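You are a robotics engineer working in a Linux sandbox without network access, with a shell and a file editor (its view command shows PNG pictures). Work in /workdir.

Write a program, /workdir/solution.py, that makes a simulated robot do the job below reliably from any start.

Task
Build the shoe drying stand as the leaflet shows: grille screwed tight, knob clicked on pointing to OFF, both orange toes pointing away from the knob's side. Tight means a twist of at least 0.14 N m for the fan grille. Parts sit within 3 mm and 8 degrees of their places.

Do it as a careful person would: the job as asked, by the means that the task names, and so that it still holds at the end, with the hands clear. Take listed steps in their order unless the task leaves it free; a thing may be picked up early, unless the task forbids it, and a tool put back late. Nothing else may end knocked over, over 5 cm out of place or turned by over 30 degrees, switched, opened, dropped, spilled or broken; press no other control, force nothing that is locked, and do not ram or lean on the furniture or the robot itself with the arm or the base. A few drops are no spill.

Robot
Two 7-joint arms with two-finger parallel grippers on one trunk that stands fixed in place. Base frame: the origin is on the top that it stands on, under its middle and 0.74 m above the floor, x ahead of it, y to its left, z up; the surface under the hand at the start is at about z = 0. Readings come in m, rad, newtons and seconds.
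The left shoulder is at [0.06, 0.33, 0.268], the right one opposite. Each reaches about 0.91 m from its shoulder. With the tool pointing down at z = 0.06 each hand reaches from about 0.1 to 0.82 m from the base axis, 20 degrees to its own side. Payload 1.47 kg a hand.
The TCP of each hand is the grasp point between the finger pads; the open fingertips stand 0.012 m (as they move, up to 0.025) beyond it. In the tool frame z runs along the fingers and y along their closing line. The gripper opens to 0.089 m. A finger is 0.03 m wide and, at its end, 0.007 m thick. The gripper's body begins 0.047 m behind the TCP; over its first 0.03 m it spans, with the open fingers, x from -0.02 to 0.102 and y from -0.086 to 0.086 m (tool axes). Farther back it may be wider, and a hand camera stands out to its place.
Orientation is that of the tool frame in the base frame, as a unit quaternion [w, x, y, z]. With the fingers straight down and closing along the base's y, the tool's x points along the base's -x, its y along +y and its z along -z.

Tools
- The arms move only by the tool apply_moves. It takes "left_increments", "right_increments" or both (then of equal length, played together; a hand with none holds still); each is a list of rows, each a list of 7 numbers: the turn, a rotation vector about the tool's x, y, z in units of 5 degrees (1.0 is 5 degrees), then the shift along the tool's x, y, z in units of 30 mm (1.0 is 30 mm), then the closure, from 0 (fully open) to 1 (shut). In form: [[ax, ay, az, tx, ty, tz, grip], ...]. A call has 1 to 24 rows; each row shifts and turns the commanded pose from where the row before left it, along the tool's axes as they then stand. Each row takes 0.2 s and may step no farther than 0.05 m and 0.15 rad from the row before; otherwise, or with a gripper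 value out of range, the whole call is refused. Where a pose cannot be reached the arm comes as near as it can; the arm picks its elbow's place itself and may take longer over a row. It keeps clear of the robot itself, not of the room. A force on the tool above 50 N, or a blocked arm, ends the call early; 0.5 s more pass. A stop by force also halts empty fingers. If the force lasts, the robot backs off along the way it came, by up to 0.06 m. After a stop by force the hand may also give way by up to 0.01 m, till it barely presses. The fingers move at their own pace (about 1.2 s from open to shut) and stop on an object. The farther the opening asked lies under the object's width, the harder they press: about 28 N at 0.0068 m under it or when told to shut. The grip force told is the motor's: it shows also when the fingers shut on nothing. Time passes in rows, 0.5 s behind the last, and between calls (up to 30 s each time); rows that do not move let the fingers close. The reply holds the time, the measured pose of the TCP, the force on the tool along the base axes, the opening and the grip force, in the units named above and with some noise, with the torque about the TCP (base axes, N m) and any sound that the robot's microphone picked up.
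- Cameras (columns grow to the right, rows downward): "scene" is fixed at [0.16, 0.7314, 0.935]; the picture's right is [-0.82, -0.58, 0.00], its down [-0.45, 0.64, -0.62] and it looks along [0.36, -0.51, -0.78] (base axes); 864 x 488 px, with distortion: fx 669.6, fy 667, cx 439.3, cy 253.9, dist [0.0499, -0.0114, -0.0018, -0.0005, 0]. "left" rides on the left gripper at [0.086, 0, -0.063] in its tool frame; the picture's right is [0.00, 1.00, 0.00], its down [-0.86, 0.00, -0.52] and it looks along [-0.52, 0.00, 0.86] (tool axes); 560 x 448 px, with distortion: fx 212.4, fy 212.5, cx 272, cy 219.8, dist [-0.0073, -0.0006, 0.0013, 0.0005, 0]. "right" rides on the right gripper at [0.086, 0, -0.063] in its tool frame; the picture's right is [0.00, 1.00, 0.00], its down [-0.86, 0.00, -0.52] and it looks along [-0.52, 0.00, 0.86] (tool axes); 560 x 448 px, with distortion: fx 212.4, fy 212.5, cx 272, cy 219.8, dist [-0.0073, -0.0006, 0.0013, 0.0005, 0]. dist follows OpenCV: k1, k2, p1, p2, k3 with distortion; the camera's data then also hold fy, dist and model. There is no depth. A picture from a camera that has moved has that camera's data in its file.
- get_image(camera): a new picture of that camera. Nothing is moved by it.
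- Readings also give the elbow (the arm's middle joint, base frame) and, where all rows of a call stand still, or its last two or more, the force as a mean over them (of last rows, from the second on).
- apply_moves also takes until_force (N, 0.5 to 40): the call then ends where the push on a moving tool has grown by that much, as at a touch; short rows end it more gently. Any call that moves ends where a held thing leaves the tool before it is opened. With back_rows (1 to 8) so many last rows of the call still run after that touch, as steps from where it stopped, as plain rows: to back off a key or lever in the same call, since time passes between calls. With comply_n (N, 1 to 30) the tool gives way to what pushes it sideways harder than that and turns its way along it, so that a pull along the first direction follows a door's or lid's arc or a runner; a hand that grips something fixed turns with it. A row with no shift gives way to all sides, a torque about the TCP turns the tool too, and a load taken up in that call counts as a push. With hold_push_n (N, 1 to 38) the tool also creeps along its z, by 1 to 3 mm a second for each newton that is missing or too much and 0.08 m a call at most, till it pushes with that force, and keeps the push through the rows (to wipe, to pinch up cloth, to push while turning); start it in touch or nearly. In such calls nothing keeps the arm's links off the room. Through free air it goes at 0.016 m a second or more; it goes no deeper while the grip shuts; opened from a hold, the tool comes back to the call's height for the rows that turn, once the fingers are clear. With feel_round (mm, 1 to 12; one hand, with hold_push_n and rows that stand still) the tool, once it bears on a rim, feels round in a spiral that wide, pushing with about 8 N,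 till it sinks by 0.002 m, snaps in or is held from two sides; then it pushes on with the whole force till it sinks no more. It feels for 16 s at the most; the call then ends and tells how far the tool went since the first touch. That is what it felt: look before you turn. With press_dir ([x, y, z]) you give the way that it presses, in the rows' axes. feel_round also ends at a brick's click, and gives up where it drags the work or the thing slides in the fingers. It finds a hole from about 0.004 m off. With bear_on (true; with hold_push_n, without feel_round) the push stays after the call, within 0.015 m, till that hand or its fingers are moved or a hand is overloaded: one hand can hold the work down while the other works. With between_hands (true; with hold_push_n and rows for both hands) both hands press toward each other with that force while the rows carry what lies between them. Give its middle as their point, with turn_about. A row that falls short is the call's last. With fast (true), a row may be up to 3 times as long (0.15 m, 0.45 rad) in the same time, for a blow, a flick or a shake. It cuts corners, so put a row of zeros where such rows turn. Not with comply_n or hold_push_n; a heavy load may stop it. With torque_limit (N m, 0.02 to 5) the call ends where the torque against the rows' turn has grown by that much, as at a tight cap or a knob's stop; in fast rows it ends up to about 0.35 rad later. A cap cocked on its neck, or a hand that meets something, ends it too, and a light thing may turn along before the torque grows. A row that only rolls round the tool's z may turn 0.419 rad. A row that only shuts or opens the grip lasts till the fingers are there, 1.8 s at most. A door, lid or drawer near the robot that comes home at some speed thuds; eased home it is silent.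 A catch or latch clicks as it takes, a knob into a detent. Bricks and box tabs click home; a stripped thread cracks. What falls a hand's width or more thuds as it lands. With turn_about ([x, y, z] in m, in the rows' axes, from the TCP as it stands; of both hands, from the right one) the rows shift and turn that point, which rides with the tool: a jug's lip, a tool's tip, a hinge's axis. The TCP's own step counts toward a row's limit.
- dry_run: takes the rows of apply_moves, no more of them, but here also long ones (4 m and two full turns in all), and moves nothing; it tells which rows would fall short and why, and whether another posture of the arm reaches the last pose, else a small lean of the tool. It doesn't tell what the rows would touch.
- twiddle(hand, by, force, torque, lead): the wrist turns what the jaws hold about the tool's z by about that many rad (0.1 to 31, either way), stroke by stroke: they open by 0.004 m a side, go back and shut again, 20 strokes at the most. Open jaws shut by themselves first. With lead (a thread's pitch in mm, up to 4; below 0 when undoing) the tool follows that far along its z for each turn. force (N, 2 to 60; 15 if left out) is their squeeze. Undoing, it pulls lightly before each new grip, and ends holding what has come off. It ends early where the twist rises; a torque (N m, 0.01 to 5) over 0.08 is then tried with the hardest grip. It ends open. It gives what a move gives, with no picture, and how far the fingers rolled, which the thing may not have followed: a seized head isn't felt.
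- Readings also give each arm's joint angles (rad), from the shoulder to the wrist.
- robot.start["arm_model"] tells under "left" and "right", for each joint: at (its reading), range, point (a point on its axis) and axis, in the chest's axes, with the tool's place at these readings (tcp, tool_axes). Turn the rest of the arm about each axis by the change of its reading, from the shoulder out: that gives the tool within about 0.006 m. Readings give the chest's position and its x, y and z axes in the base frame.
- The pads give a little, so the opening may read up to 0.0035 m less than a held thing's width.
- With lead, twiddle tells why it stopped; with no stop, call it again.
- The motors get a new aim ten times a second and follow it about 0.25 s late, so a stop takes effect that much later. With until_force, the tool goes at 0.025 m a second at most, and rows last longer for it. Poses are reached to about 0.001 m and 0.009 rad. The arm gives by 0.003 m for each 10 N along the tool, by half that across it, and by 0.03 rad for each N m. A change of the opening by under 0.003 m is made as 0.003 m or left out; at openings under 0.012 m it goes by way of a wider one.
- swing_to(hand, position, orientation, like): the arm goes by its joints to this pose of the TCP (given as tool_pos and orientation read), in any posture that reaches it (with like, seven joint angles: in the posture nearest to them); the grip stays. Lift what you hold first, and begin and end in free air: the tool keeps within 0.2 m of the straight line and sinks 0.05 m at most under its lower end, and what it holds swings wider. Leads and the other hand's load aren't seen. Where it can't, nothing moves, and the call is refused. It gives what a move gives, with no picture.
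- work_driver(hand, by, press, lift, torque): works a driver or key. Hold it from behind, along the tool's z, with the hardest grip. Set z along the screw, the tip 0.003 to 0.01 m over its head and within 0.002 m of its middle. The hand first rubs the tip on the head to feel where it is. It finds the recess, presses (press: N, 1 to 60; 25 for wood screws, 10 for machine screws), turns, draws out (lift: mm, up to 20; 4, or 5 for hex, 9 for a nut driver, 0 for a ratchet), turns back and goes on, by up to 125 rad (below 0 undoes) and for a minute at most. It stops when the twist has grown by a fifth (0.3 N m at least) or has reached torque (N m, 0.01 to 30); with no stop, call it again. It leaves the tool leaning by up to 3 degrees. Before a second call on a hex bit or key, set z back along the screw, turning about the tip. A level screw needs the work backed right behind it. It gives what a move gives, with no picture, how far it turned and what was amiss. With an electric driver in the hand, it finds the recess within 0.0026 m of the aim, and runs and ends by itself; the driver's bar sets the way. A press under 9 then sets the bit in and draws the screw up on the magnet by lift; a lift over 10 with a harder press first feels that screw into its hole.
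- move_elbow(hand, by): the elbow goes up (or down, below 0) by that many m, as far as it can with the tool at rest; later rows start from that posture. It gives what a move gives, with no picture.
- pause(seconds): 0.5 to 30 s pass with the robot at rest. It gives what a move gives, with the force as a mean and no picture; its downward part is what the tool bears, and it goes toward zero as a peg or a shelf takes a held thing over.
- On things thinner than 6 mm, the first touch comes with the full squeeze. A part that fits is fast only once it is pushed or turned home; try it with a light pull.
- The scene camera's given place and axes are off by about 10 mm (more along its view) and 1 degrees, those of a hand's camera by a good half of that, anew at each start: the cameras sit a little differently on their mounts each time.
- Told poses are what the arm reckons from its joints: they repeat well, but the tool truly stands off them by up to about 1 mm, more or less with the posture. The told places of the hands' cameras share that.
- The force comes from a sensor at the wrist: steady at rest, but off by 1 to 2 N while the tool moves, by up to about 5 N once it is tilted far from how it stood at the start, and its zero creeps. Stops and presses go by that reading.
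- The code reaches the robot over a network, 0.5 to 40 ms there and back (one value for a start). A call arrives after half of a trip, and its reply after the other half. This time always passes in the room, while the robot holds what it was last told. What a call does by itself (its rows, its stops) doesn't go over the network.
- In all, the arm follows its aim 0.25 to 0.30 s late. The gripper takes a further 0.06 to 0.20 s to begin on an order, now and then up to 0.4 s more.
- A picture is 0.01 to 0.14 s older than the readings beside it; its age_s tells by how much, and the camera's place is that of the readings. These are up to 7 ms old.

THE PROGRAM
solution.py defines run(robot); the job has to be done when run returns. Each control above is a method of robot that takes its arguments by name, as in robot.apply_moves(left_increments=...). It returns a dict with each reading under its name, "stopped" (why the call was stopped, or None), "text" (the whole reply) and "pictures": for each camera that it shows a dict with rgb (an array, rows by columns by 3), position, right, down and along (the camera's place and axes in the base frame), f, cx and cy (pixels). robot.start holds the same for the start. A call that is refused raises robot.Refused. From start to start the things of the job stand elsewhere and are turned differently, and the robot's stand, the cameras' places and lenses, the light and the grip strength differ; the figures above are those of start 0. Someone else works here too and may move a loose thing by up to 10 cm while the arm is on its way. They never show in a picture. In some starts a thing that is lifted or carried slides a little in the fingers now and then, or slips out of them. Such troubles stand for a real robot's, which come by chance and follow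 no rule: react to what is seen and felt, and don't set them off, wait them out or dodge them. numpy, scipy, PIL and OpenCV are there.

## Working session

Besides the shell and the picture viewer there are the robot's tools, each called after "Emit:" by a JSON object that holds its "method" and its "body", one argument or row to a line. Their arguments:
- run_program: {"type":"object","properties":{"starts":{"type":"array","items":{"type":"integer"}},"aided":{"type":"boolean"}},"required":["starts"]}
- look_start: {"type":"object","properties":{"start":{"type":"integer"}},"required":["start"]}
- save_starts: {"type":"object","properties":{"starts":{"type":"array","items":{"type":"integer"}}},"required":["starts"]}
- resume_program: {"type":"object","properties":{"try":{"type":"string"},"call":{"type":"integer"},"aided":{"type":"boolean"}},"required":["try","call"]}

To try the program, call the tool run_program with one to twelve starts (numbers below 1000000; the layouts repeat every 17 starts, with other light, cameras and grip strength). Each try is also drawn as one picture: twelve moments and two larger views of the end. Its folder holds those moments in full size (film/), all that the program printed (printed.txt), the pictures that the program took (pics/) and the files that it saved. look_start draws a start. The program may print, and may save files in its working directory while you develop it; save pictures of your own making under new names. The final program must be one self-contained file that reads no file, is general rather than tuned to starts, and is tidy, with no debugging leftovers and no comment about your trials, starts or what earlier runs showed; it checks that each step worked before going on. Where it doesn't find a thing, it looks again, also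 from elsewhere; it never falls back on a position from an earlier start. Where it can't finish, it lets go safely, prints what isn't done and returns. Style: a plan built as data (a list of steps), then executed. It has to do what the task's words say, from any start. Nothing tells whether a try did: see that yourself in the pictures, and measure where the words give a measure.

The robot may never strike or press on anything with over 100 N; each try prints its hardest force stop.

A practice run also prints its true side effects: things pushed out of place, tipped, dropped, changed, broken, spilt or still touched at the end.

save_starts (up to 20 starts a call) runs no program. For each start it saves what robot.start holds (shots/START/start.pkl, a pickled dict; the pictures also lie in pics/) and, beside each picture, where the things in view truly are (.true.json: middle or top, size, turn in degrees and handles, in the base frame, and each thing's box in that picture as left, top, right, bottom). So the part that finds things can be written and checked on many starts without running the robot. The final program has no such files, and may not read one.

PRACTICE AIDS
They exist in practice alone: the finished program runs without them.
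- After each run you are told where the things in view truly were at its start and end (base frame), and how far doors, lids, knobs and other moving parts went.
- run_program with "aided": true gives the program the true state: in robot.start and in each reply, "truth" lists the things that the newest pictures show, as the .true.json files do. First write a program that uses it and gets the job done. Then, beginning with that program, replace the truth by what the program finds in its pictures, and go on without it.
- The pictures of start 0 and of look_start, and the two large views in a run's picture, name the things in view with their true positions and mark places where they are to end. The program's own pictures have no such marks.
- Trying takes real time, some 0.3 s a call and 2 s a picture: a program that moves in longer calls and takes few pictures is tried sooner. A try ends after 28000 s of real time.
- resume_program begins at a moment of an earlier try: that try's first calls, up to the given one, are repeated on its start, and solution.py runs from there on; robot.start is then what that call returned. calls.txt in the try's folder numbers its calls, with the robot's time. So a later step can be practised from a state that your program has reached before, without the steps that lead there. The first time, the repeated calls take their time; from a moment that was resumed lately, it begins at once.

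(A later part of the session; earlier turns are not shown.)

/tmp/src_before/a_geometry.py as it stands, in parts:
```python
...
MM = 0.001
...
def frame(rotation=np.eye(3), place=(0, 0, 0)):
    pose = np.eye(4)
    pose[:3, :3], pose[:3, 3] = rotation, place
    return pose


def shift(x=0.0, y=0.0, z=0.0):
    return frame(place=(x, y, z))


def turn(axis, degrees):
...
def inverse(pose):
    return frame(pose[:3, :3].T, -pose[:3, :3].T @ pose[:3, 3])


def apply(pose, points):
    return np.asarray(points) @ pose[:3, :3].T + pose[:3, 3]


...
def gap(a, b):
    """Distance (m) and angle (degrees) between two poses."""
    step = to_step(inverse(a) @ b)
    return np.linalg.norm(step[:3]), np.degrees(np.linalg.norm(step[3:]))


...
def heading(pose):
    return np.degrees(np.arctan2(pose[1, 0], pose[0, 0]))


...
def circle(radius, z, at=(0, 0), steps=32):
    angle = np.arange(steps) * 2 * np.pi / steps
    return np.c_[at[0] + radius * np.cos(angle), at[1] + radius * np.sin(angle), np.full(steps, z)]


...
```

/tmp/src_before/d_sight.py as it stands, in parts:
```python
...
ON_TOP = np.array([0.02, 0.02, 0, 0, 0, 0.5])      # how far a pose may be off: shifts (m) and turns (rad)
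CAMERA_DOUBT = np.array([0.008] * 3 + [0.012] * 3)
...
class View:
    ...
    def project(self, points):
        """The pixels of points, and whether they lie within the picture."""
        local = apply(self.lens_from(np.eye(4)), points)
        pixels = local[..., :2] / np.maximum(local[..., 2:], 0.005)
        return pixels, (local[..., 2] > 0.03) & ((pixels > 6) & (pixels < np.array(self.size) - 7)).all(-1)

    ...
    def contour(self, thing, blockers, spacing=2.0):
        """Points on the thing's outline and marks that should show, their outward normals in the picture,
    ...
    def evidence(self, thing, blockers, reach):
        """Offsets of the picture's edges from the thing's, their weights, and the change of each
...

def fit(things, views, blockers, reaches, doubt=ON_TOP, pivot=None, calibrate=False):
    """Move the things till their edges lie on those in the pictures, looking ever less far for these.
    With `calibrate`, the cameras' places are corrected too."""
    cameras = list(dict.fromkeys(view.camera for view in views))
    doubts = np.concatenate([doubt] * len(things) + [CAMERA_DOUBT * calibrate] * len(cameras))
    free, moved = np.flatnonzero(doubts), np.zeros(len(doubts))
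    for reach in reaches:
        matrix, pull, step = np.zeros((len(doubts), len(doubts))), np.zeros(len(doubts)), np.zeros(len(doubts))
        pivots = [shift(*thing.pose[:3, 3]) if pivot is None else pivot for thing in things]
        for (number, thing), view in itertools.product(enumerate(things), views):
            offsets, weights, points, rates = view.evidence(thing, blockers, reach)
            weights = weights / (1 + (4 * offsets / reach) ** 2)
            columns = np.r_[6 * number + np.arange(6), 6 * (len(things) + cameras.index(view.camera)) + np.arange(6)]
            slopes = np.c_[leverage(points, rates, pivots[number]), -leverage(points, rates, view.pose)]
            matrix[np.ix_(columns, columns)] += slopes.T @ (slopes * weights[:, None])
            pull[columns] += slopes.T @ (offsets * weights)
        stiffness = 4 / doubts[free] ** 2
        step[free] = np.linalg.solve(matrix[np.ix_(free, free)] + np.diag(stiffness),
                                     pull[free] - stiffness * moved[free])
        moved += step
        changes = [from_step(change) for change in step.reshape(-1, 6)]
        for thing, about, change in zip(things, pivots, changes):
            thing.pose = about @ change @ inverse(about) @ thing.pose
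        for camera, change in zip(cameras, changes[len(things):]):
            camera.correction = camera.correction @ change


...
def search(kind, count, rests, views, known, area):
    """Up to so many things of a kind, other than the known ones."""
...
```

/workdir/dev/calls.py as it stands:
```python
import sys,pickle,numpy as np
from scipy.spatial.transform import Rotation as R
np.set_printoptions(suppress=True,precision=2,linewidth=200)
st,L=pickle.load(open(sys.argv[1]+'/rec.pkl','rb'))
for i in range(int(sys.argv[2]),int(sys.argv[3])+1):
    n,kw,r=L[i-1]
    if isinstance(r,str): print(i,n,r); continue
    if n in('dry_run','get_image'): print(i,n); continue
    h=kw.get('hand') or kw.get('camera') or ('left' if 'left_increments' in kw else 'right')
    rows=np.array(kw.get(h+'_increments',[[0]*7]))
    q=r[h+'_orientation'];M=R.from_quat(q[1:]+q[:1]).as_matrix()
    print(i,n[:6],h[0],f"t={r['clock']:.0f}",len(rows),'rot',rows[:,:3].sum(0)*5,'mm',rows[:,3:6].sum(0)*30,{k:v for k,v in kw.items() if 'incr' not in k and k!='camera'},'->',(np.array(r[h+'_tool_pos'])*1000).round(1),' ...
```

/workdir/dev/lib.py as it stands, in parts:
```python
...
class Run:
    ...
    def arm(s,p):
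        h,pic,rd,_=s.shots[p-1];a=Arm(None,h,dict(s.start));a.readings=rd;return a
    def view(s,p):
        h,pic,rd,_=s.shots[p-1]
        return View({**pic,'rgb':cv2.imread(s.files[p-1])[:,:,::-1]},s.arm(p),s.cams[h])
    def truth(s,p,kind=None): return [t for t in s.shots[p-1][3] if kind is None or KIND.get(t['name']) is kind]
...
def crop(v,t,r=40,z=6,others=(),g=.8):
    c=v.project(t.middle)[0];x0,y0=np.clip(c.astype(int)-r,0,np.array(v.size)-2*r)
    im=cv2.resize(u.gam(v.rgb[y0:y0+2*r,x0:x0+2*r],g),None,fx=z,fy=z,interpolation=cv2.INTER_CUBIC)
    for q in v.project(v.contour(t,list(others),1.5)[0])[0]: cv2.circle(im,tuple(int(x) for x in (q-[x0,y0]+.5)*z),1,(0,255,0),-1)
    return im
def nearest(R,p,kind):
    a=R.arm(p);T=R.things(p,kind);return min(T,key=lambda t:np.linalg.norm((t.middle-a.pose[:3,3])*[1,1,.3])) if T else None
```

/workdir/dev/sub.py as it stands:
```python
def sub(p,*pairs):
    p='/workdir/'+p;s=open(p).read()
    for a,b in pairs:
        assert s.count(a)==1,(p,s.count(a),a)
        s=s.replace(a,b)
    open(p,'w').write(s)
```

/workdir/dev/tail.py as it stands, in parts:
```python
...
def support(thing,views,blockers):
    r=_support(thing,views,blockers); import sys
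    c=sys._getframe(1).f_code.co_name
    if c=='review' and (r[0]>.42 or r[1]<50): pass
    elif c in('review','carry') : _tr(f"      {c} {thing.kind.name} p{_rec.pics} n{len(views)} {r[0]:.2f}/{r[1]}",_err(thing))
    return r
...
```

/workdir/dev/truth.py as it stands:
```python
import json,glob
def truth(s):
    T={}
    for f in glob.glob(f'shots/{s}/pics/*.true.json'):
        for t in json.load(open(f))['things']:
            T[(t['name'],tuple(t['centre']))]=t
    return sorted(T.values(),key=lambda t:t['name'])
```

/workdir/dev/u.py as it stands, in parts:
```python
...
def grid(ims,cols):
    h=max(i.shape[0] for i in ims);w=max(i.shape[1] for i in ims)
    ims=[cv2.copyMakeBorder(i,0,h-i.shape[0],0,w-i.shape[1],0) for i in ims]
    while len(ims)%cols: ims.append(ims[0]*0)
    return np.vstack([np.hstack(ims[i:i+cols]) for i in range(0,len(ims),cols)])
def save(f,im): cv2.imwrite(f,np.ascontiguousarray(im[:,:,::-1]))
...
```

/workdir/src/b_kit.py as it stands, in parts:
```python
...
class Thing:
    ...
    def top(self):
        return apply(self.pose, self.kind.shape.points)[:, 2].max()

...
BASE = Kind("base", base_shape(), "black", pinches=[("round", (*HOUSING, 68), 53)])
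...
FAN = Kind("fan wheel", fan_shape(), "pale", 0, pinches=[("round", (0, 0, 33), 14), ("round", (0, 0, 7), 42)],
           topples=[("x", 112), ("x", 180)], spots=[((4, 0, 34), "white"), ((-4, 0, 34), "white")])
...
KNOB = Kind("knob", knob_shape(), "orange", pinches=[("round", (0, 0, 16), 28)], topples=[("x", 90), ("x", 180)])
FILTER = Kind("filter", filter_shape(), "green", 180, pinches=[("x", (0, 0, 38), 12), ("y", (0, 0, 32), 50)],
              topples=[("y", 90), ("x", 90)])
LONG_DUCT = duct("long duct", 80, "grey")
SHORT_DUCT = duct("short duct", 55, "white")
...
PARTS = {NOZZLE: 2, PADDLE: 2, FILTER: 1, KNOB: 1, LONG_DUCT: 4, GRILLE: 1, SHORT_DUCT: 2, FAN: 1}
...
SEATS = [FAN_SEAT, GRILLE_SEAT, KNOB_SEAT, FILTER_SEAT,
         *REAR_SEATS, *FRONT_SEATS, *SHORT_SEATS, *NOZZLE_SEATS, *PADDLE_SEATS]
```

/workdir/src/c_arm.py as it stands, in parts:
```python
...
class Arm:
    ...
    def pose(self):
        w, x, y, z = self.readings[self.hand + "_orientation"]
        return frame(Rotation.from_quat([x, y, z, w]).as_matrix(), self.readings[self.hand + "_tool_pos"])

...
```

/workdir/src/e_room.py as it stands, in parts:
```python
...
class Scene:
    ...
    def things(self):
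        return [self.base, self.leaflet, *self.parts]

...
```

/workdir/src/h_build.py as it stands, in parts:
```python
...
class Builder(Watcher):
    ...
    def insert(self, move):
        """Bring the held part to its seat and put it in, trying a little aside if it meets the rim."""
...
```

```bash
cd /workdir && python dev/calls.py runs/018_start2 326 333; grep -h -- "->" runs/018_start[237]/trace.txt | head; grep -A14 "PRESS knob" runs/018_start5/trace.txt | cut -c1-150
```

```text
326 get_image
327 apply_ r t=516 2 rot [0.23 0.12 0.12] mm [-0.85  0.05 16.  ] {'until_force': 6} -> [632.2 -89.2 239.5] z [0.1 0.3] yaw -179.7 F [0.6, 0.9, 0.1] w 0.0 elb  
328 apply_ r t=518 7 rot [-0.34 -0.12  0.12] mm [ 0.21  0.54 12.09] {'until_force': 4} -> [631.8 -90.2 227.5] z [-0.1 -0.2] yaw -179.7 F [0.5, 0.7, 0.5] w 0.0 elb  
329 apply_ r t=522 14 rot [0. 0. 0.] mm [0. 0. 0.] {'hold_push_n': 22} -> [635.  -89.6 227.5] z [0.5 0.2] yaw -179.8 F [-3.5, -0.5, 22.0] w 0.0 elb  
330 apply_ r t=525 14 rot [0. 0. 0.] mm [0. 0. 0.] {'hold_push_n': 30} -> [635.6 -89.2 227.7] z [0.7 0.3] yaw -179.7 F [-4.6, -2.0, 30.3] w 0.0 elb  
331 apply_ r t=528 14 rot [0. 0. 0.] mm [0. 0. 0.] {'hold_push_n': 38} -> [637.2 -89.1 227.9] z [1.  0.3] yaw 180.0 F [-5.5, -2.1, 37.5] w 0.0 elb  
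332 apply_ r t=529 2 rot [-0. -0. -0.] mm [  0.45  -0.15 -25.  ] {} -> [634.2 -89.6 227.2] z [0.6 0. ] yaw -180.0 F [1.2, 0.5, 7.7] w 0.0 elb  
333 apply_ r t=530 2 rot [-0. -0. -0.] mm [  0.48   0.   -47.8 ] {} -> [632.8 -89.9 269.2] z [ 0.  -0.2] yaw -180.0 F [0.5, 0.6, 0.2] w 0.0 elb  
     -> [0.225, -0.047, -0.047, 1.658, -0.007, 1.531, -0.326] [ 0.46  9.96  0.38 -0.24  0.1  19.  ]
     -> [0.103, -0.051, 0.068, 1.663, 0.005, 1.527, 0.251] [ 0.46 -9.95  0.38 -0.11 -0.02 14.65]
     -> [0.127, -0.044, 0.045, 1.655, 0.003, 1.534, 1.745] [   0.46    9.98    0.38    0.03    0.16 -100.14]
  PRESS knob
    #163 r {'until_force': 4} z=0.0954 F=[0.4, 0.5, 1.2] M=[-0.08, 0.03, 0.02] w=0.0 force
    #164 r {'hold_push_n': 22} z=0.0951 F=[-8.7, -4.7, 21.7] M=[-0.21, 0.31, 0.01] w=0.0
    #165 r {'hold_push_n': 30} z=0.0942 F=[-14.1, -7.3, 29.8] M=[-0.34, 0.46, 0.03] w=0.0 heard: snap
    gauge knob p40 2.2 sup=0.67 err=[ 0.5 -0.1  2.2] yaw=-0.8 tilt=0
TAKE #169 t=299.5 filter right [ 0.39 51.76  0.05 -0.    0.   -6.66] cost 0.0
      review long duct p41 n1 0.15/100 err=[-1.  -0.8  0.4] yaw=-2.6 tilt=0
!!! TROUBLE #176 p41 the long duct is not where it was
LOOK AT [0.3  0.1  0.05]
TAKE #188 t=329.6 filter right [ 0.39 51.67  0.05 -0.    0.   -6.64] cost 0.0
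    held p47 w=0.0121 err=[-0.3 -1.8 -0. ] yaw=-0.3 tilt=0 grip [-0.3  0.8 52.7]
  INSERT filter [  0.64  38.11   0.1   -0.     0.   -37.29] home z=0.1047
    regauge p48 sup=0.59  err=[-0.5 -1.2  0. ] yaw=0.3 tilt=0
    #207 r {'until_force': 6} z=0.1178 F=[0.4, 0.6, 0.9] M=[-0.08, 0.02, -0.04] w=0.0121 force
    #208 r {'hold_push_n': 14, 'comply_n': 2} z=0.1045 F=[-1.9, -1.3, 13.7] M=[-0.18, 0.22, -0.01] w=0.0121
```

```bash
cd /workdir && cat > dev/stats.py <<'E'
import sys,glob,re,collections,numpy as np
G=collections.defaultdict(list);P=collections.defaultdict(list)
for f in sorted(sum([glob.glob(f'/workdir/runs/{a}*/trace.txt') for a in sys.argv[1:]],[])):
    cur=None
    for l in open(f):
        m=re.match(r'\s+INSERT (.*?) \[',l)
        if m: cur=m[1];n=0;fr=0
        if cur and "'hold_push_n': 12" in l: n+=1
        if cur and 'feel_round' in l: fr=1
        m=re.match(r'\s+gauge (.*?) p\d+ (\S+) sup=(\S+) err=\[(.*?)\]',l)
        if m and cur:
            G[cur].append(float(m[4].split()[2]));P[cur].append(f'{n}{"f"*fr}');cur=None
for k in G: print(f'{k:16s} gauge z err {np.mean(G[k]):.1f} sd {np.std(G[k]):.1f} max {max(G[k]):.1f}  rim:',' '.join(P[k]))
E
python dev/stats.py 018
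```

```text
fan wheel        gauge z err 1.3 sd 0.2 max 1.6  rim: 1 1f 0 0 1 0
grille           gauge z err 0.5 sd 0.9 max 1.5  rim: 0 0 0 0 0 0
knob             gauge z err 0.2 sd 0.4 max 0.7  rim: 1 1 1f 1f 1 1f
filter           gauge z err 1.2 sd 0.5 max 2.0  rim: 1 0 0 0 0 1f
front long duct  gauge z err 0.6 sd 0.7 max 1.9  rim: 0 0 0 0 0 0 0 0 0 0 0 0
rear long duct   gauge z err 1.7 sd 1.0 max 3.0  rim: 0 1 0 1f 1f 1f 1f 0 1f 0 0 0 0
short duct       gauge z err 3.2 sd 1.3 max 6.3  rim: 2 2 2 2 2 3 2 2 2 2 2 0 2 2 2 0 0 0 2 0 0 3 2 6 0 6 6 1 0 0 0 0 2 0 0 0 0 0 0 0 0 2 1 0 0 0
nozzle           gauge z err 0.9 sd 0.9 max 2.3  rim: 2 6 0 0 0
paddle           gauge z err 0.3 sd 0.6 max 0.8  rim: 0 0 0 0
```

```bash
cd /workdir && cat > dev/offs.py <<'E'
exec(open('/workdir/dev/lib.py').read())
import re
def pose_of(r,h):
    w,x,y,z=r[h+'_orientation'];return frame(Rotation.from_quat([x,y,z,w]).as_matrix(),r[h+'_tool_pos'])
def insertions(R):
    """(seat name, hover pic, hand, first pose, final pose)"""
    idx=[i for i,(n,kw,r) in enumerate(R.L) if n=='get_image'];cur=None
    for l in open(R.d+'/trace.txt'):
        m=re.match(r'\s+INSERT (.*?) \[',l)
        if m: cur=m[1];p=None
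        if 'TROUBLE' in l: cur=None
        m=re.match(r'\s+regauge p(\d+)',l)
        if m and cur: p=int(m[1]);slid='SLID' in l
        m=re.match(r'\s+gauge (.*?) p(\d+)',l)
        if m and cur and p:
            a,b=idx[p-1],idx[int(m[2])-1];h=R.L[a][1]['camera'];C=R.L[a+1:b]
            k=[i for i,(n,kw,r) in enumerate(C) if kw.get(h+'_increments',[[0]*7])[0][6]<1][0]
            yield cur,p,h,pose_of(C[1][2],h),pose_of(C[k-1][2],h),slid
            cur=None
if __name__=='__main__':
    G=collections.defaultdict(list)
    for d in sorted(sum([glob.glob(f'/workdir/runs/{a}*') for a in sys.argv[1:]],[])):
        R=Run(d.split('/')[-1]);seen=collections.Counter()
        for name,p,h,A,B,slid in insertions(R):
            seen[name]+=1
            if seen[name]<=2: G[name].append(np.r_[(inverse(A)@B)[:2,3]*1000,heading(inverse(A)@B)])
    for k,v in G.items():
        v=np.array(v);print(f'{k:16s}',len(v),v.mean(0),v.std(0),'x',v[:,0].round(1),'y',v[:,1].round(1))
E
python dev/offs.py 018
```

```text
fan wheel        6 [-1.07  0.38  0.06] [0.83 0.54 0.45] x [-1.1 -2.9 -0.5 -0.7 -0.6 -0.7] y [ 0.7  0.9  0.1 -0.3  1.  -0.1]
grille           6 [-0.17  0.1  -0.15] [0.64 0.53 0.3 ] x [ 0.1 -0.8  0.2 -0.9  0.9 -0.6] y [-0.1  0.3 -0.4  0.2  1.1 -0.4]
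knob             6 [-0.98  0.32 -0.34] [0.98 1.12 0.24] x [-0.7  1.  -1.3 -1.7 -1.1 -2. ] y [ 0.5 -0.5  2.2  1.3 -0.9 -0.6]
filter           6 [-1.   -0.31  0.14] [1.39 0.57 0.29] x [-2.5 -0.2  0.2  0.3 -0.5 -3.3] y [-1.  -0.1 -1.2  0.3  0.1 -0. ]
front long duct  12 [-0.64  0.45  0.02] [0.65 1.04 0.4 ] x [-1.3  0.1 -0.1  0.  -0.9  0.  -0.3 -0.8 -1.6  0.1 -1.6 -1.3] y [ 0.8 -1.4  1.  -1.   2.6  1.2  1.1 -0.4 -0.4  0.7  0.3  0.7]
rear long duct   12 [-1.73  0.19 -0.13] [2.13 1.3  0.33] x [-2.1 -1.6 -1.7 -4.6 -4.5 -2.6 -2.7 -3.6  0.4 -1.  -0.   3.2] y [ 0.7 -1.2 -0.6  2.  -1.9  2.2  0.1  0.6 -1.6 -0.5  1.2  1.2]
short duct       12 [-1.9  -0.03  0.09] [1.74 0.66 0.33] x [-1.5 -2.6 -3.1 -2.5 -4.2 -1.2 -4.3  1.7 -2.1 -2.8  1.  -1.3] y [ 0.4 -0.9  0.4 -0.4  0.6 -0.5 -0.4 -0.5 -0.5  0.8  1.3 -0.6]
nozzle           5 [-2.05 -0.53  0.02] [0.99 0.68 0.08] x [-2.6 -3.2 -0.3 -2.2 -1.8] y [ 0.3 -0.2 -1.6 -1.  -0.2]
paddle           4 [-0.41 -0.5  -0.05] [0.02 0.66 0.3 ] x [-0.4 -0.4 -0.4 -0.4] y [ 0.1 -0.1 -1.6 -0.5]
```

```bash
cd /workdir && cat > dev/offs2.py <<'E'
exec(open('/workdir/dev/offs.py').read().split("if __name__")[0])
G=collections.defaultdict(list)
for d in sorted(sum([glob.glob(f'/workdir/runs/{a}*') for a in sys.argv[1:]],[])):
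    R=Run(d.split('/')[-1]);seen=collections.Counter();T=open(R.d+'/trace.txt').read()
    for name,p,h,A,B,slid in insertions(R):
        seen[name]+=1
        if seen[name]>2: continue
        e=np.array(re.search(rf'regauge p{p} .*err=\[(.*?)\]',T)[1].split(),float)
        kind=[s.kind for s in SEATS if s.name==name][0]
        # true travel of the part from the hover picture to the picture after release, against the tool's planned travel
        a=R.arm(p).pose;t0=nearest(R,p,kind);t1=nearest(R,p+1,kind)
        miss=(t1.middle-t0.middle)-(A@inverse(a)@np.r_[t0.middle,1]-np.r_[t0.middle,1])[:3]
        G[name].append(np.r_[(e@a[:3,:3])[:2],(miss@a[:3,:3])[:2]*1000,((inverse(A)@B)[:2,3]*1000)])
for k,v in G.items():
    v=np.array(v);print(f'{k:16s}',len(v),'held',v.mean(0)[:2],v.std(0)[:2],'true miss',v.mean(0)[2:4],v.std(0)[2:4],'tool',v.mean(0)[4:], 'seat err',(v[:,:2]-v[:,2:4]).mean(0),(v[:,:2]-v[:,2:4]).std(0))
E
python dev/offs2.py 018
```

```text
fan wheel        6 held [-0.77  0.55] [0.34 0.31] true miss [-0.91  0.34] [1.12 0.53] tool [-1.07  0.38] seat err [0.15 0.21] [1.23 0.39]
grille           6 held [-0.78  0.59] [0.67 0.59] true miss [0.08 0.21] [0.64 1.03] tool [-0.17  0.1 ] seat err [-0.86  0.38] [0.6  0.67]
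knob             6 held [-1.26  0.18] [0.33 0.32] true miss [-1.39  0.15] [0.66 1.22] tool [-0.98  0.32] seat err [0.13 0.03] [0.59 1.07]
filter           6 held [-1.44  0.59] [0.59 0.49] true miss [-0.97 -0.55] [1.24 1.12] tool [-1.   -0.31] seat err [-0.47  1.14] [1.44 1.09]
front long duct  12 held [-0.4   0.62] [0.52 0.39] true miss [-0.22  0.57] [0.48 1.23] tool [-0.64  0.45] seat err [-0.18  0.06] [0.53 1.28]
rear long duct   12 held [-0.12  0.65] [0.72 0.46] true miss [-1.66  0.  ] [1.91 1.09] tool [-1.73  0.19] seat err [1.54 0.64] [1.55 1.07]
short duct       12 held [0.35 0.48] [1.4  0.54] true miss [-1.83  0.14] [2.15 0.67] tool [-1.9  -0.03] seat err [2.19 0.33] [1.01 0.69]
nozzle           5 held [-0.88  0.64] [0.42 0.29] true miss [-2.29 -0.25] [1.31 0.45] tool [-2.05 -0.53] seat err [1.4  0.89] [1.17 0.31]
paddle           4 held [-0.32  0.6 ] [0.26 0.31] true miss [-0.68  0.13] [0.74 0.74] tool [-0.41 -0.5 ] seat err [0.36 0.47] [0.72 1.  ]
```

```bash
cd /workdir && cat > dev/t_below.py <<'E'
exec(open('/workdir/dev/offs.py').read().split("if __name__")[0])
def cases(pats,names):
  for d in sorted(sum([glob.glob(f'/workdir/runs/{a}*') for a in pats],[])):
    R=Run(d.split('/')[-1]);seen=collections.Counter()
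    for name,p,h,A,B,slid in insertions(R):
        seen[name]+=1
        if name in names and seen[name]<=2: yield R,name,p,A,B
if __name__=='__main__':
  ims=[]
  for R,name,p,A,B in cases(['018'],['short duct']):
    v=R.view(p);a=R.arm(p);T=R.things(p);held=nearest(R,p,SHORT_DUCT)
    below=min([t for t in T if t.kind is LONG_DUCT],key=lambda t:np.linalg.norm((t.middle-held.middle)[:2]))
    true=below.pose.copy();top=Thing(KNOB,shift(z=.07)@below.pose)
    fit([below],[v],T,(4,3,2),doubt=np.array([.001,.001,0,0,0,0]))
    print(R.d[-6:],p,((below.pose-true)[:3,3]@a.pose[:3,:3]*1000)[:2],support(below,[v],T))
    c=v.project(top.middle)[0];r=55;z=4;x0,y0=np.clip(c.astype(int)-r,0,np.array(v.size)-2*r)
    im=cv2.resize(u.gam(v.rgb[y0:y0+2*r,x0:x0+2*r],.8),None,fx=z,fy=z,interpolation=cv2.INTER_CUBIC)
    for q in v.project(v.contour(below,T,2.5)[0])[0]: cv2.circle(im,tuple(int(x) for x in (q-[x0,y0]+.5)*z),1,(0,255,0),-1)
    ims.append(im)
  u.save('pics/m.jpg',u.grid(ims[::2][:6],3))
E
python dev/t_below.py
```

```text
start1 61 [-0.34  0.63] (np.float64(0.5125164462748211), 55)
start1 65 [0.06 0.97] (np.float64(0.466023967902412), 38)
start2 60 [0.12 0.46] (np.float64(0.49353582007725677), 42)
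start2 69 [-0.11  0.01] (np.float64(0.6864235888608646), 56)
start3 63 [-0.02  0.09] (np.float64(0.4223478789509921), 39)
start3 72 [ 0.02 -0.2 ] (np.float64(0.4810941054032501), 61)
start5 68 [-0.69  0.1 ] (np.float64(0.5620017533786398), 55)
start5 77 [-0.46  0.04] (np.float64(0.5828641749509693), 64)
start6 82 [-0.64 -0.04] (np.float64(0.557206530707244), 54)
start6 90 [-0.1   0.01] (np.float64(0.4119895654241063), 38)
start7 65 [0.21 0.81] (np.float64(0.5090383682190197), 57)
start7 73 [0.26 0.22] (np.float64(0.77256705820567), 62)
```

View /workdir/pics/m.jpg

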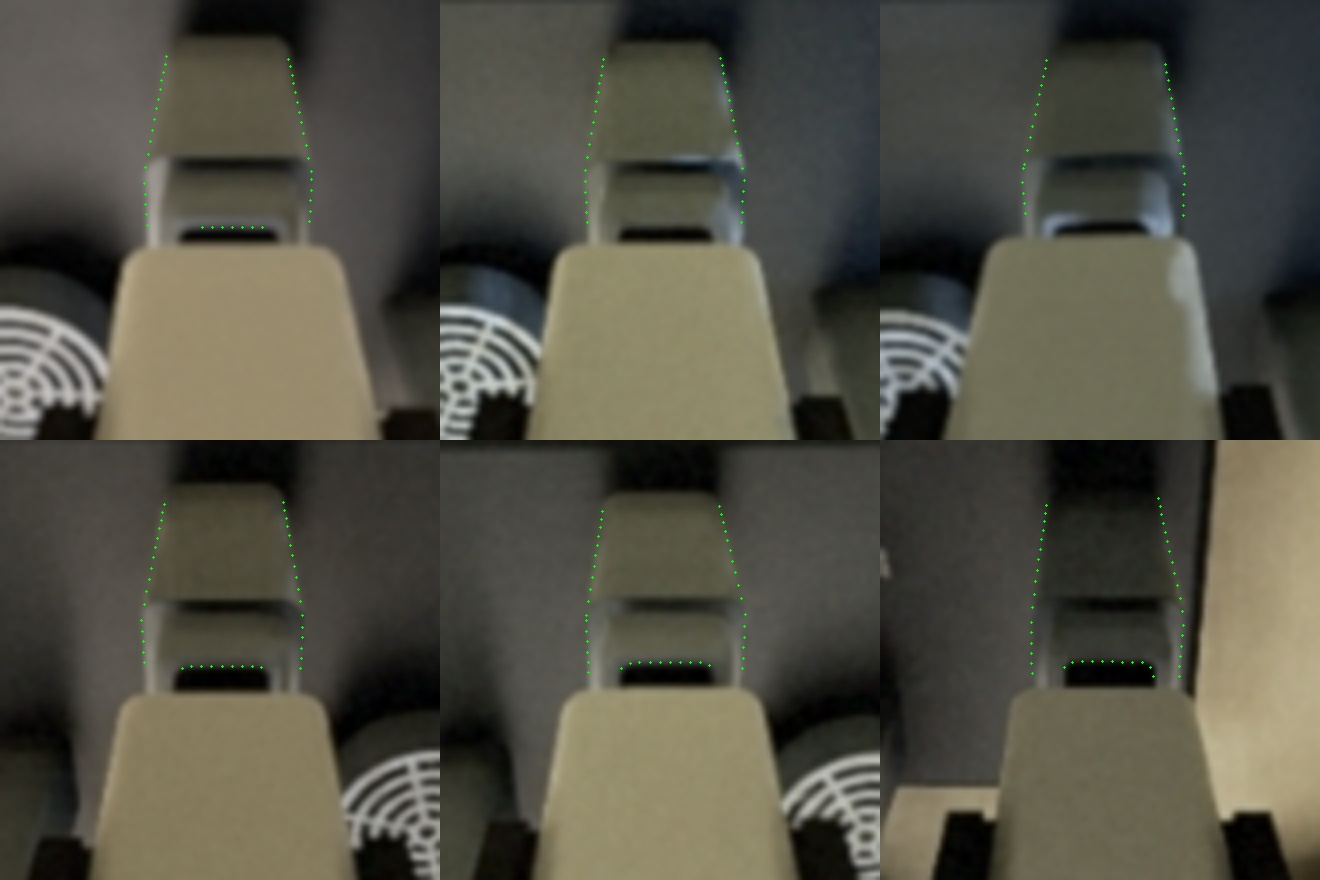

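```bash
cd /workdir && python - <<'E'
import sys;sys.path.insert(0,'dev')
from sub import sub
sub('src/d_sight.py',
('''def fit(things, views, blockers, reaches, doubt=ON_TOP, pivot=None, calibrate=False):
    """Move the things till their edges lie on those in the pictures, looking ever less far for these.
    With `calibrate`, the cameras' places are corrected too."""
    cameras = list(dict.fromkeys(view.camera for view in views))
    doubts = np.concatenate([doubt] * len(things) + [CAMERA_DOUBT * calibrate] * len(cameras))
''','''def fit(things, views, blockers, reaches, doubt=ON_TOP, pivot=None, calibrate=False):
    """Move the things till their edges lie on those in the pictures, looking ever less far for these.
    With a `pivot`, they move as one body about it. With `calibrate`, the cameras' places are corrected too."""
    cameras = list(dict.fromkeys(view.camera for view in views))
    bodies = [[thing] for thing in things] if pivot is None else [things]
    doubts = np.concatenate([doubt] * len(bodies) + [CAMERA_DOUBT * calibrate] * len(cameras))
'''),
('''        pivots = [shift(*thing.pose[:3, 3]) if pivot is None else pivot for thing in things]
        for (number, thing), view in itertools.product(enumerate(things), views):
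            offsets, weights, points, rates = view.evidence(thing, blockers, reach)
            weights = weights / (1 + (4 * offsets / reach) ** 2)
            columns = np.r_[6 * number + np.arange(6), 6 * (len(things) + cameras.index(view.camera)) + np.arange(6)]
''','''        pivots = [shift(*body[0].pose[:3, 3]) if pivot is None else pivot for body in bodies]
        for (number, body), view in itertools.product(enumerate(bodies), views):
            offsets, weights, points, rates = map(np.concatenate, zip(*(
                view.evidence(thing, blockers, reach) for thing in body)))
            weights = weights / (1 + (4 * offsets / reach) ** 2)
            columns = np.r_[6 * number + np.arange(6), 6 * (len(bodies) + cameras.index(view.camera)) + np.arange(6)]
'''),
('''        for thing, about, change in zip(things, pivots, changes):
            thing.pose = about @ change @ inverse(about) @ thing.pose
        for camera, change in zip(cameras, changes[len(things):]):
''','''        for body, about, change in zip(bodies, pivots, changes):
            for thing in body:
                thing.pose = about @ change @ inverse(about) @ thing.pose
        for camera, change in zip(cameras, changes[len(bodies):]):
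'''))
E
cat > dev/t_seat.py <<'E'
exec(open('/workdir/dev/t_below.py').read().split("if __name__=='__main__':\n  ims")[0])
def load(pats):
  C=[]
  for R,name,p,A,B in cases(pats,[s.name for s in SEATS]):
    v=R.view(p);a=R.arm(p);kind=[s.kind for s in SEATS if s.name==name][0]
    held=nearest(R,p,kind);after=nearest(R,p+1,kind);T=R.things(p)
    base=[t for t in T if t.kind is BASE][0]
    seat=min([s for s in SEATS if s.name==name],key=lambda s:np.linalg.norm((s.pose(base)-after.pose)[:2,3]))
    others=[t for t in T if t.kind is not BASE and gap(t.pose,held.pose)[0]>.002]
    on=[s for s in SEATS if any(t.kind is s.kind and np.linalg.norm((t.pose-s.pose(base))[:3,3])<.01 for t in others)]
    loose=[t for t in others if t.pose[2,3]<.02]
    e=np.array(re.search(rf'regauge p{p} .*err=\[(.*?)\]',open(R.d+'/trace.txt').read())[1].split(),float)*MM
    # where the seat is for this hold: the believed pose of the held part, carried to where the tool ended
    goal=apply(B@inverse(a.pose),held.pose[:3,3]+e)
    C.append(dict(tag=R.d[-10:]+f' p{p}',v=v,a=a.pose,seat=seat,base=base,on=on,loose=loose+[held],true=after.pose[:3,3],goal=goal))
  return C
def ev(C,f,label):
    G=collections.defaultdict(list)
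    for c in C:
        base=Thing(BASE,shift(.001,-.001)@c['base'].pose);parts=[Thing(s.kind,s.pose(base)) for s in c['on']]
        est=f(c,base,parts);est=c['seat'].pose(base)[:3,3] if est is None else est
        G[c['seat'].name].append(np.r_[((est-c['true'])@c['a'][:3,:3])[:2],((est-c['goal'])@c['a'][:3,:3])[:2]]*1000)
    al=np.vstack(list(G.values()));print(label,'vs truth',al.mean(0)[:2],al.std(0)[:2],'vs goal',al.mean(0)[2:],al.std(0)[2:],'max',abs(al[:,2:]).max(0))
    print('    ',' | '.join(f'{k[:5]} {np.mean(v,0)[2]:.1f}±{np.std(v,0)[2]:.1f}' for k,v in G.items()));return G
def A(c,base,parts): fit([base],[c['v']],parts+c['loose'],(7,5,3,2))
def B(dz=0,tilt=0,reaches=(7,5,3,2)):
    def f(c,base,parts):
        fit([base]+[p for p in parts if p.kind is not FAN],[c['v']],[base]+parts+c['loose'],reaches,pivot=c['seat'].pose(base),doubt=ON_TOP+[0,0,dz,tilt,tilt,0])
    return f
if __name__=='__main__':
    C=load(['018']);print(len(C))
    ev(C,A,'base only');ev(C,B(),'assembly');ev(C,B(.003),'assembly z');ev(C,B(.003,.01),'assembly z tilt')
E
python dev/t_seat.py
```

```text
69
base only vs truth [0.85 0.41] [1.46 0.88] vs goal [ 1.46 -0.04] [1.31 0.85] max [4.86 2.25]
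     fan w 1.1±0.9 | grill 0.6±0.5 | knob 1.0±0.4 | filte 1.1±0.9 | front 0.6±0.7 | rear  2.0±0.8 | short 2.8±1.4 | nozzl 2.6±1.7 | paddl 0.3±0.6
assembly vs truth [-0.06  0.45] [0.76 0.87] vs goal [ 0.55 -0.  ] [1.03 0.8 ] max [4.92 2.22]
     fan w 1.1±0.9 | grill 0.6±0.5 | knob 0.9±0.4 | filte 0.9±0.7 | front 0.3±0.4 | rear  0.4±1.0 | short 0.1±1.1 | nozzl 1.1±2.2 | paddl 0.2±0.4
assembly z vs truth [0.   0.43] [0.76 0.79] vs goal [ 0.61 -0.02] [1.05 0.72] max [4.93 2.23]
     fan w 1.2±0.8 | grill 0.5±0.6 | knob 1.0±0.4 | filte 1.0±0.8 | front 0.4±0.4 | rear  0.5±1.1 | short 0.2±1.1 | nozzl 1.1±2.1 | paddl 0.2±0.4
assembly z tilt vs truth [0.06 0.48] [0.79 0.74] vs goal [0.66 0.03] [1.06 0.67] max [4.96 2.35]
     fan w 1.3±0.8 | grill 0.6±0.5 | knob 1.0±0.4 | filte 1.1±0.9 | front 0.5±0.5 | rear  0.6±1.1 | short 0.2±1.2 | nozzl 1.1±2.1 | paddl 0.2±0.3
```

```bash
cd /workdir && cat > dev/t_held.py <<'E'
exec(open('/workdir/dev/lib.py').read())
import re
def load(pats):
  C=[]
  for d in sorted(sum([glob.glob(f'/workdir/runs/{a}*') for a in pats],[])):
    R=Run(d.split('/')[-1]);name=None
    for l in open(d+'/trace.txt'):
        m=re.match(r'TAKE #\d+ t=\S+ (.*?) (left|right)',l)
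        if m: name=m[1]
        m=re.match(r'\s+held p(\d+) .*err=\[(.*?)\]',l)
        if m and name!='base':
            p=int(m[1]);k=[k for k in PARTS if k.name==name][0];t=nearest(R,p,k)
            if t is None or t.pose[2,3]>.01 or R.truth(p,k)[0].get('tilt'): continue
            t.pose[2,3]=0
            C.append(dict(tag=d[-10:]+f' p{p}',v=R.view(p),v0=R.view(p-1),a=R.arm(p).pose,t=t,t0=nearest(R,p-1,k),T=[o for o in R.things(p) if gap(o.pose,t.pose)[0]>.003],e=np.array(m[2].split(),float)))
  return C
def ev(C,f,label):
    G=collections.defaultdict(list)
    for c in C: G[c['t'].kind.name].append((f(c)@c['a'][:3,:3])[0])
    al=np.concatenate(list(G.values()));print(f'{label:12s} {al.mean():.2f}±{al.std():.2f}',' | '.join(f'{k[:5]} {np.mean(v):.1f}±{np.std(v):.1f}' for k,v in G.items()));return G
def F(view,key,reaches,doubt):
    def f(c):
        t=Thing(c[key].kind,c[key].pose.copy());t.pose[2,3]=0;p=t.pose.copy();t.pose=shift(.001,.0005)@t.pose
        fit([t],[c[view]],c['T'],reaches,doubt=np.array(doubt));return (t.pose-p)[:3,3]*1000
    return f
if __name__=='__main__':
    C=load(['018','016']);print(len(C))
    G=ev(C,lambda c:c['e'],'as run');print(np.round(G['short duct'],1))
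    ev(C,F('v0','t0',(7,5,3,2),ON_TOP),'hover');ev(C,F('v','t',(6,4,3,2),[.002,.002,0,0,0,0]),'shut');ev(C,F('v','t',(4,3,2),[.002,.002,0,0,0,0]),'shut 4')
    ims=[crop(c['v'],c['t'],55,3,c['T']) for c in C if c['t'].kind is SHORT_DUCT][:8]+[crop(c['v'],c['t'],55,3,c['T']) for c in C if c['t'].kind is FILTER][:2]+[crop(c['v'],c['t'],55,3,c['T']) for c in C if c['t'].kind is KNOB][:2];u.save('pics/m.jpg',u.grid(ims,4))
E
python dev/t_held.py
```

```text
152
as run       -0.58±0.83 fan w -0.7±0.5 | grill -0.8±0.8 | knob -0.7±0.8 | long  -0.6±0.8 | filte -1.9±0.4 | short -0.5±0.9 | nozzl -1.2±0.5 | paddl -0.0±0.5
[-1.9 -0.7 -2.  -1.2 -1.2 -1.1 -0.7  0.4 -0.2 -0.2 -1.2 -0.6 -0.2  0.4 -0.4  0.4  0.1 -1.4  1.3  1.4 -0.5]
hover        -0.18±0.65 fan w -0.6±0.4 | grill -0.5±0.4 | knob -0.5±0.4 | long  -0.1±0.5 | filte -0.9±0.3 | short 0.2±0.5 | nozzl -0.7±0.4 | paddl 0.1±0.8
shut         -0.31±0.79 fan w -1.0±0.2 | grill -0.7±0.9 | knob -1.0±0.6 | long  -0.1±0.7 | filte -0.3±0.7 | short 0.2±0.7 | nozzl -1.1±0.5 | paddl -0.0±0.7
shut 4       -0.12±0.76 fan w -0.8±0.4 | grill -0.6±0.8 | knob -0.9±0.5 | long  0.1±0.6 | filte 0.7±0.2 | short 0.4±0.7 | nozzl -0.9±0.5 | paddl 0.0±0.6
```

View /workdir/pics/m.jpg

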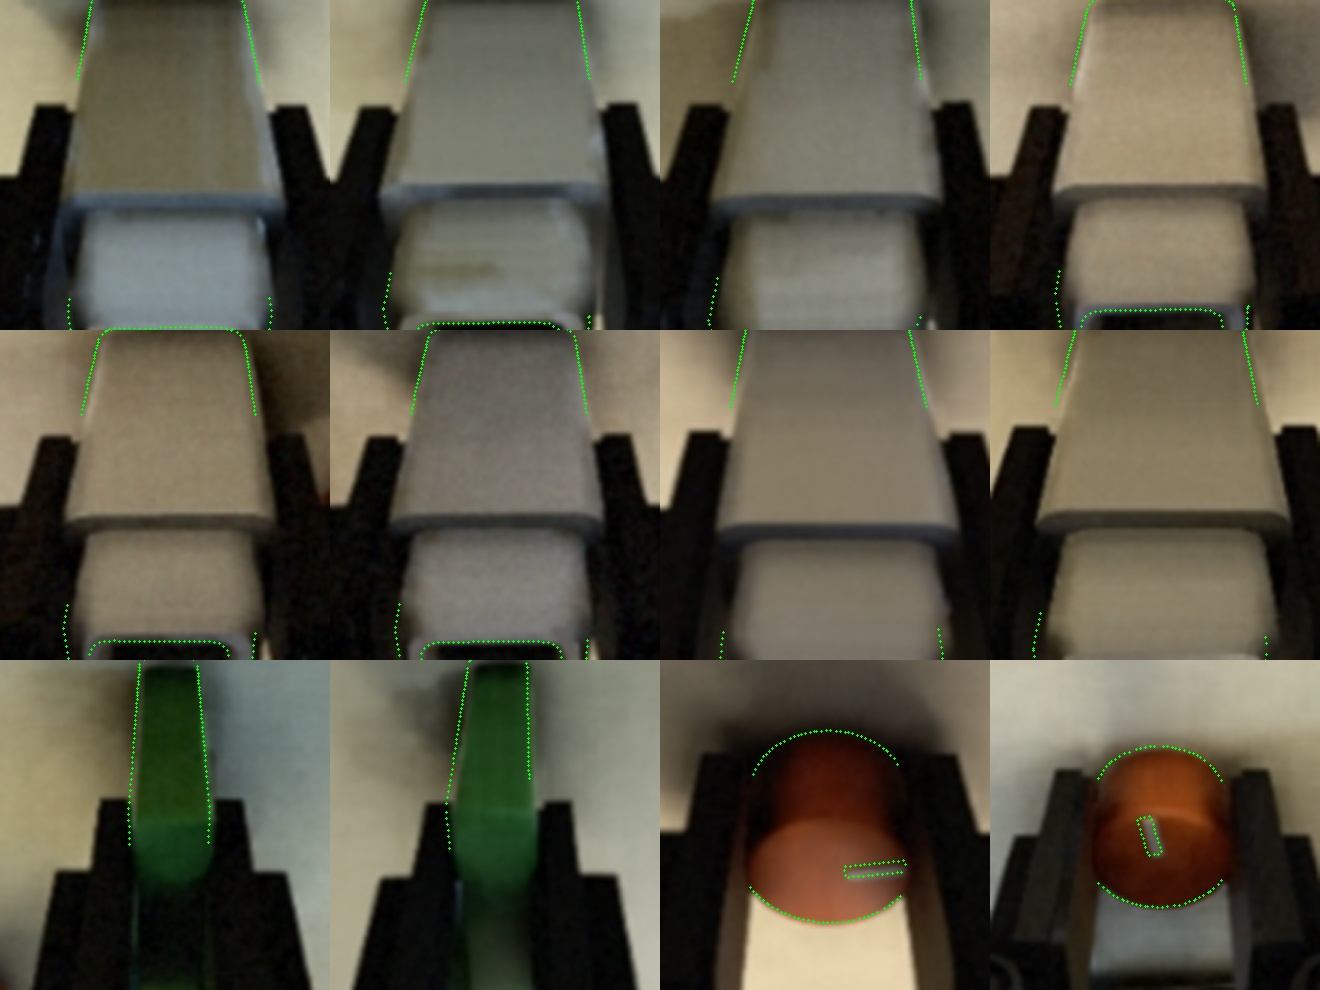

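```bash
cd /workdir && cat > dev/t_seat2.py <<'E'
exec(open('/workdir/dev/t_seat.py').read().split("if __name__=='__main__':\n    C=load")[0])
C=load(['018'])
def BB(d):
    def f(c,base,parts):
        B()(c,base,parts)
        if c['seat'].on:
            below=parts[c['on'].index(c['seat'].on)]
            fit([below],[c['v']],[base]+parts+c['loose'],(4,3,2),doubt=np.array([d,d,0,0,0,0]));return below.pose[:3,3]
    return f
S=[c for c in C if c['seat'].on]
for d in (1e-9,.0003,.001): ev(S,BB(d),f'below {d}')
# gauge
cs=[]
for c in C:
    R=Run('018'+c['tag'].split()[0][-7:]);p=int(c['tag'].split('p')[-1])+1;cs.append((c,R.view(p),nearest(R,p,c['seat'].kind)))
for d in (.001,.0004,.0002,.0001):
  for dz in (0,.004):
    G=collections.defaultdict(list)
    for c,v,t in cs:
        base=Thing(BASE,shift(.001,-.001)@c['base'].pose);parts=[Thing(s.kind,s.pose(base)) for s in c['on']];seat=c['seat']
        known=[base]+parts+c['loose'][:-1]
        fit([base]+[p for p in parts if p.kind is not FAN],[v],known+[t],(7,5,3,2),pivot=seat.pose(base))
        home=seat.pose(base)@turn('z',heading(inverse(base.pose)@t.pose))
        trials=[Thing(t.kind,shift(z=h*MM-dz)@home) for h in np.linspace(0,seat.entry,4)]
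        for tr in trials: fit([tr],[v],known,(6,5,4,3,3,2),doubt=np.array([d,d,.01,0,0,.4]))
        b=max(trials,key=lambda tr:support(tr,[v],known)[0]);G[seat.name].append(((b.pose-t.pose)[2,3]*1000,support(b,[v],known)[0]))
    print(d,dz,' | '.join(f'{k[:5]} {np.mean(x,0)[0]:.1f}±{np.std(x,0)[0]:.1f} s{np.min(x,0)[1]:.2f}' for k,x in G.items()))
E
python dev/t_seat2.py
```

```text
below 1e-09 vs truth [-0.26  0.55] [0.9  0.78] vs goal [0.21 0.16] [1.48 0.88] max [5.11 1.78]
     short -0.0±1.1 | nozzl 1.0±2.3 | paddl -0.0±0.3
below 0.0003 vs truth [-0.24  0.56] [0.89 0.71] vs goal [0.23 0.17] [1.46 0.81] max [5.05 1.69]
     short -0.0±1.1 | nozzl 1.0±2.2 | paddl -0.0±0.3
below 0.001 vs truth [-0.16  0.61] [0.84 0.57] vs goal [0.31 0.22] [1.36 0.68] max [4.72 1.54]
     short 0.1±1.1 | nozzl 1.2±2.0 | paddl 0.0±0.3
0.001 0 fan w 1.4±0.2 s0.87 | grill 0.5±0.9 s0.77 | knob 0.3±0.4 s0.65 | filte 1.1±0.4 s0.66 | front 0.6±0.5 s0.71 | rear  0.7±0.6 s0.66 | short 0.3±0.7 s0.58 | nozzl 0.2±0.5 s0.83 | paddl 0.1±0.6 s0.82
0.001 0.004 fan w 1.3±0.1 s0.87 | grill -0.4±2.0 s0.32 | knob 0.3±0.4 s0.65 | filte 1.1±0.4 s0.66 | front 0.5±0.5 s0.71 | rear  0.6±0.7 s0.65 | short 0.3±0.6 s0.58 | nozzl 0.1±0.5 s0.83 | paddl 0.0±0.5 s0.82
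0.0004 0 fan w 1.3±0.2 s0.87 | grill 0.5±0.9 s0.74 | knob 0.2±0.3 s0.66 | filte 1.0±0.4 s0.66 | front 0.4±0.4 s0.69 | rear  0.7±0.7 s0.64 | short 0.2±0.8 s0.55 | nozzl 0.0±0.9 s0.81 | paddl 0.3±0.5 s0.78
0.0004 0.004 fan w 1.3±0.2 s0.86 | grill -0.7±2.9 s0.24 | knob 0.2±0.3 s0.65 | filte 1.0±0.4 s0.66 | front 0.4±0.4 s0.69 | rear  0.7±0.7 s0.63 | short 0.2±0.8 s0.55 | nozzl 0.0±0.9 s0.81 | paddl 0.2±0.5 s0.78
0.0002 0 fan w 1.3±0.2 s0.86 | grill -0.6±2.9 s0.24 | knob 0.2±0.3 s0.49 | filte 1.0±0.4 s0.65 | front 0.3±0.4 s0.47 | rear  0.7±0.7 s0.46 | short 0.1±0.8 s0.52 | nozzl -0.1±1.1 s0.80 | paddl 0.4±0.6 s0.57
0.0002 0.004 fan w 1.3±0.2 s0.86 | grill -0.6±2.9 s0.24 | knob 0.2±0.2 s0.49 | filte 1.0±0.4 s0.65 | front 0.3±0.4 s0.46 | rear  0.7±0.7 s0.46 | short 0.1±0.8 s0.51 | nozzl -0.1±1.1 s0.80 | paddl 0.4±0.6 s0.57
0.0001 0 fan w 1.3±0.2 s0.85 | grill -0.6±2.9 s0.24 | knob 0.2±0.3 s0.45 | filte 1.0±0.4 s0.64 | front 0.3±0.4 s0.42 | rear  0.7±0.7 s0.42 | short 0.2±0.9 s0.49 | nozzl -0.1±1.1 s0.79 | paddl 0.4±0.5 s0.51
0.0001 0.004 fan w 1.3±0.2 s0.85 | grill -0.6±2.9 s0.23 | knob 0.1±0.3 s0.45 | filte 0.9±0.4 s0.64 | front 0.2±0.4 s0.42 | rear  0.7±0.7 s0.42 | short 0.1±0.8 s0.49 | nozzl -0.1±1.1 s0.79 | paddl 0.4±0.5 s0.52
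```

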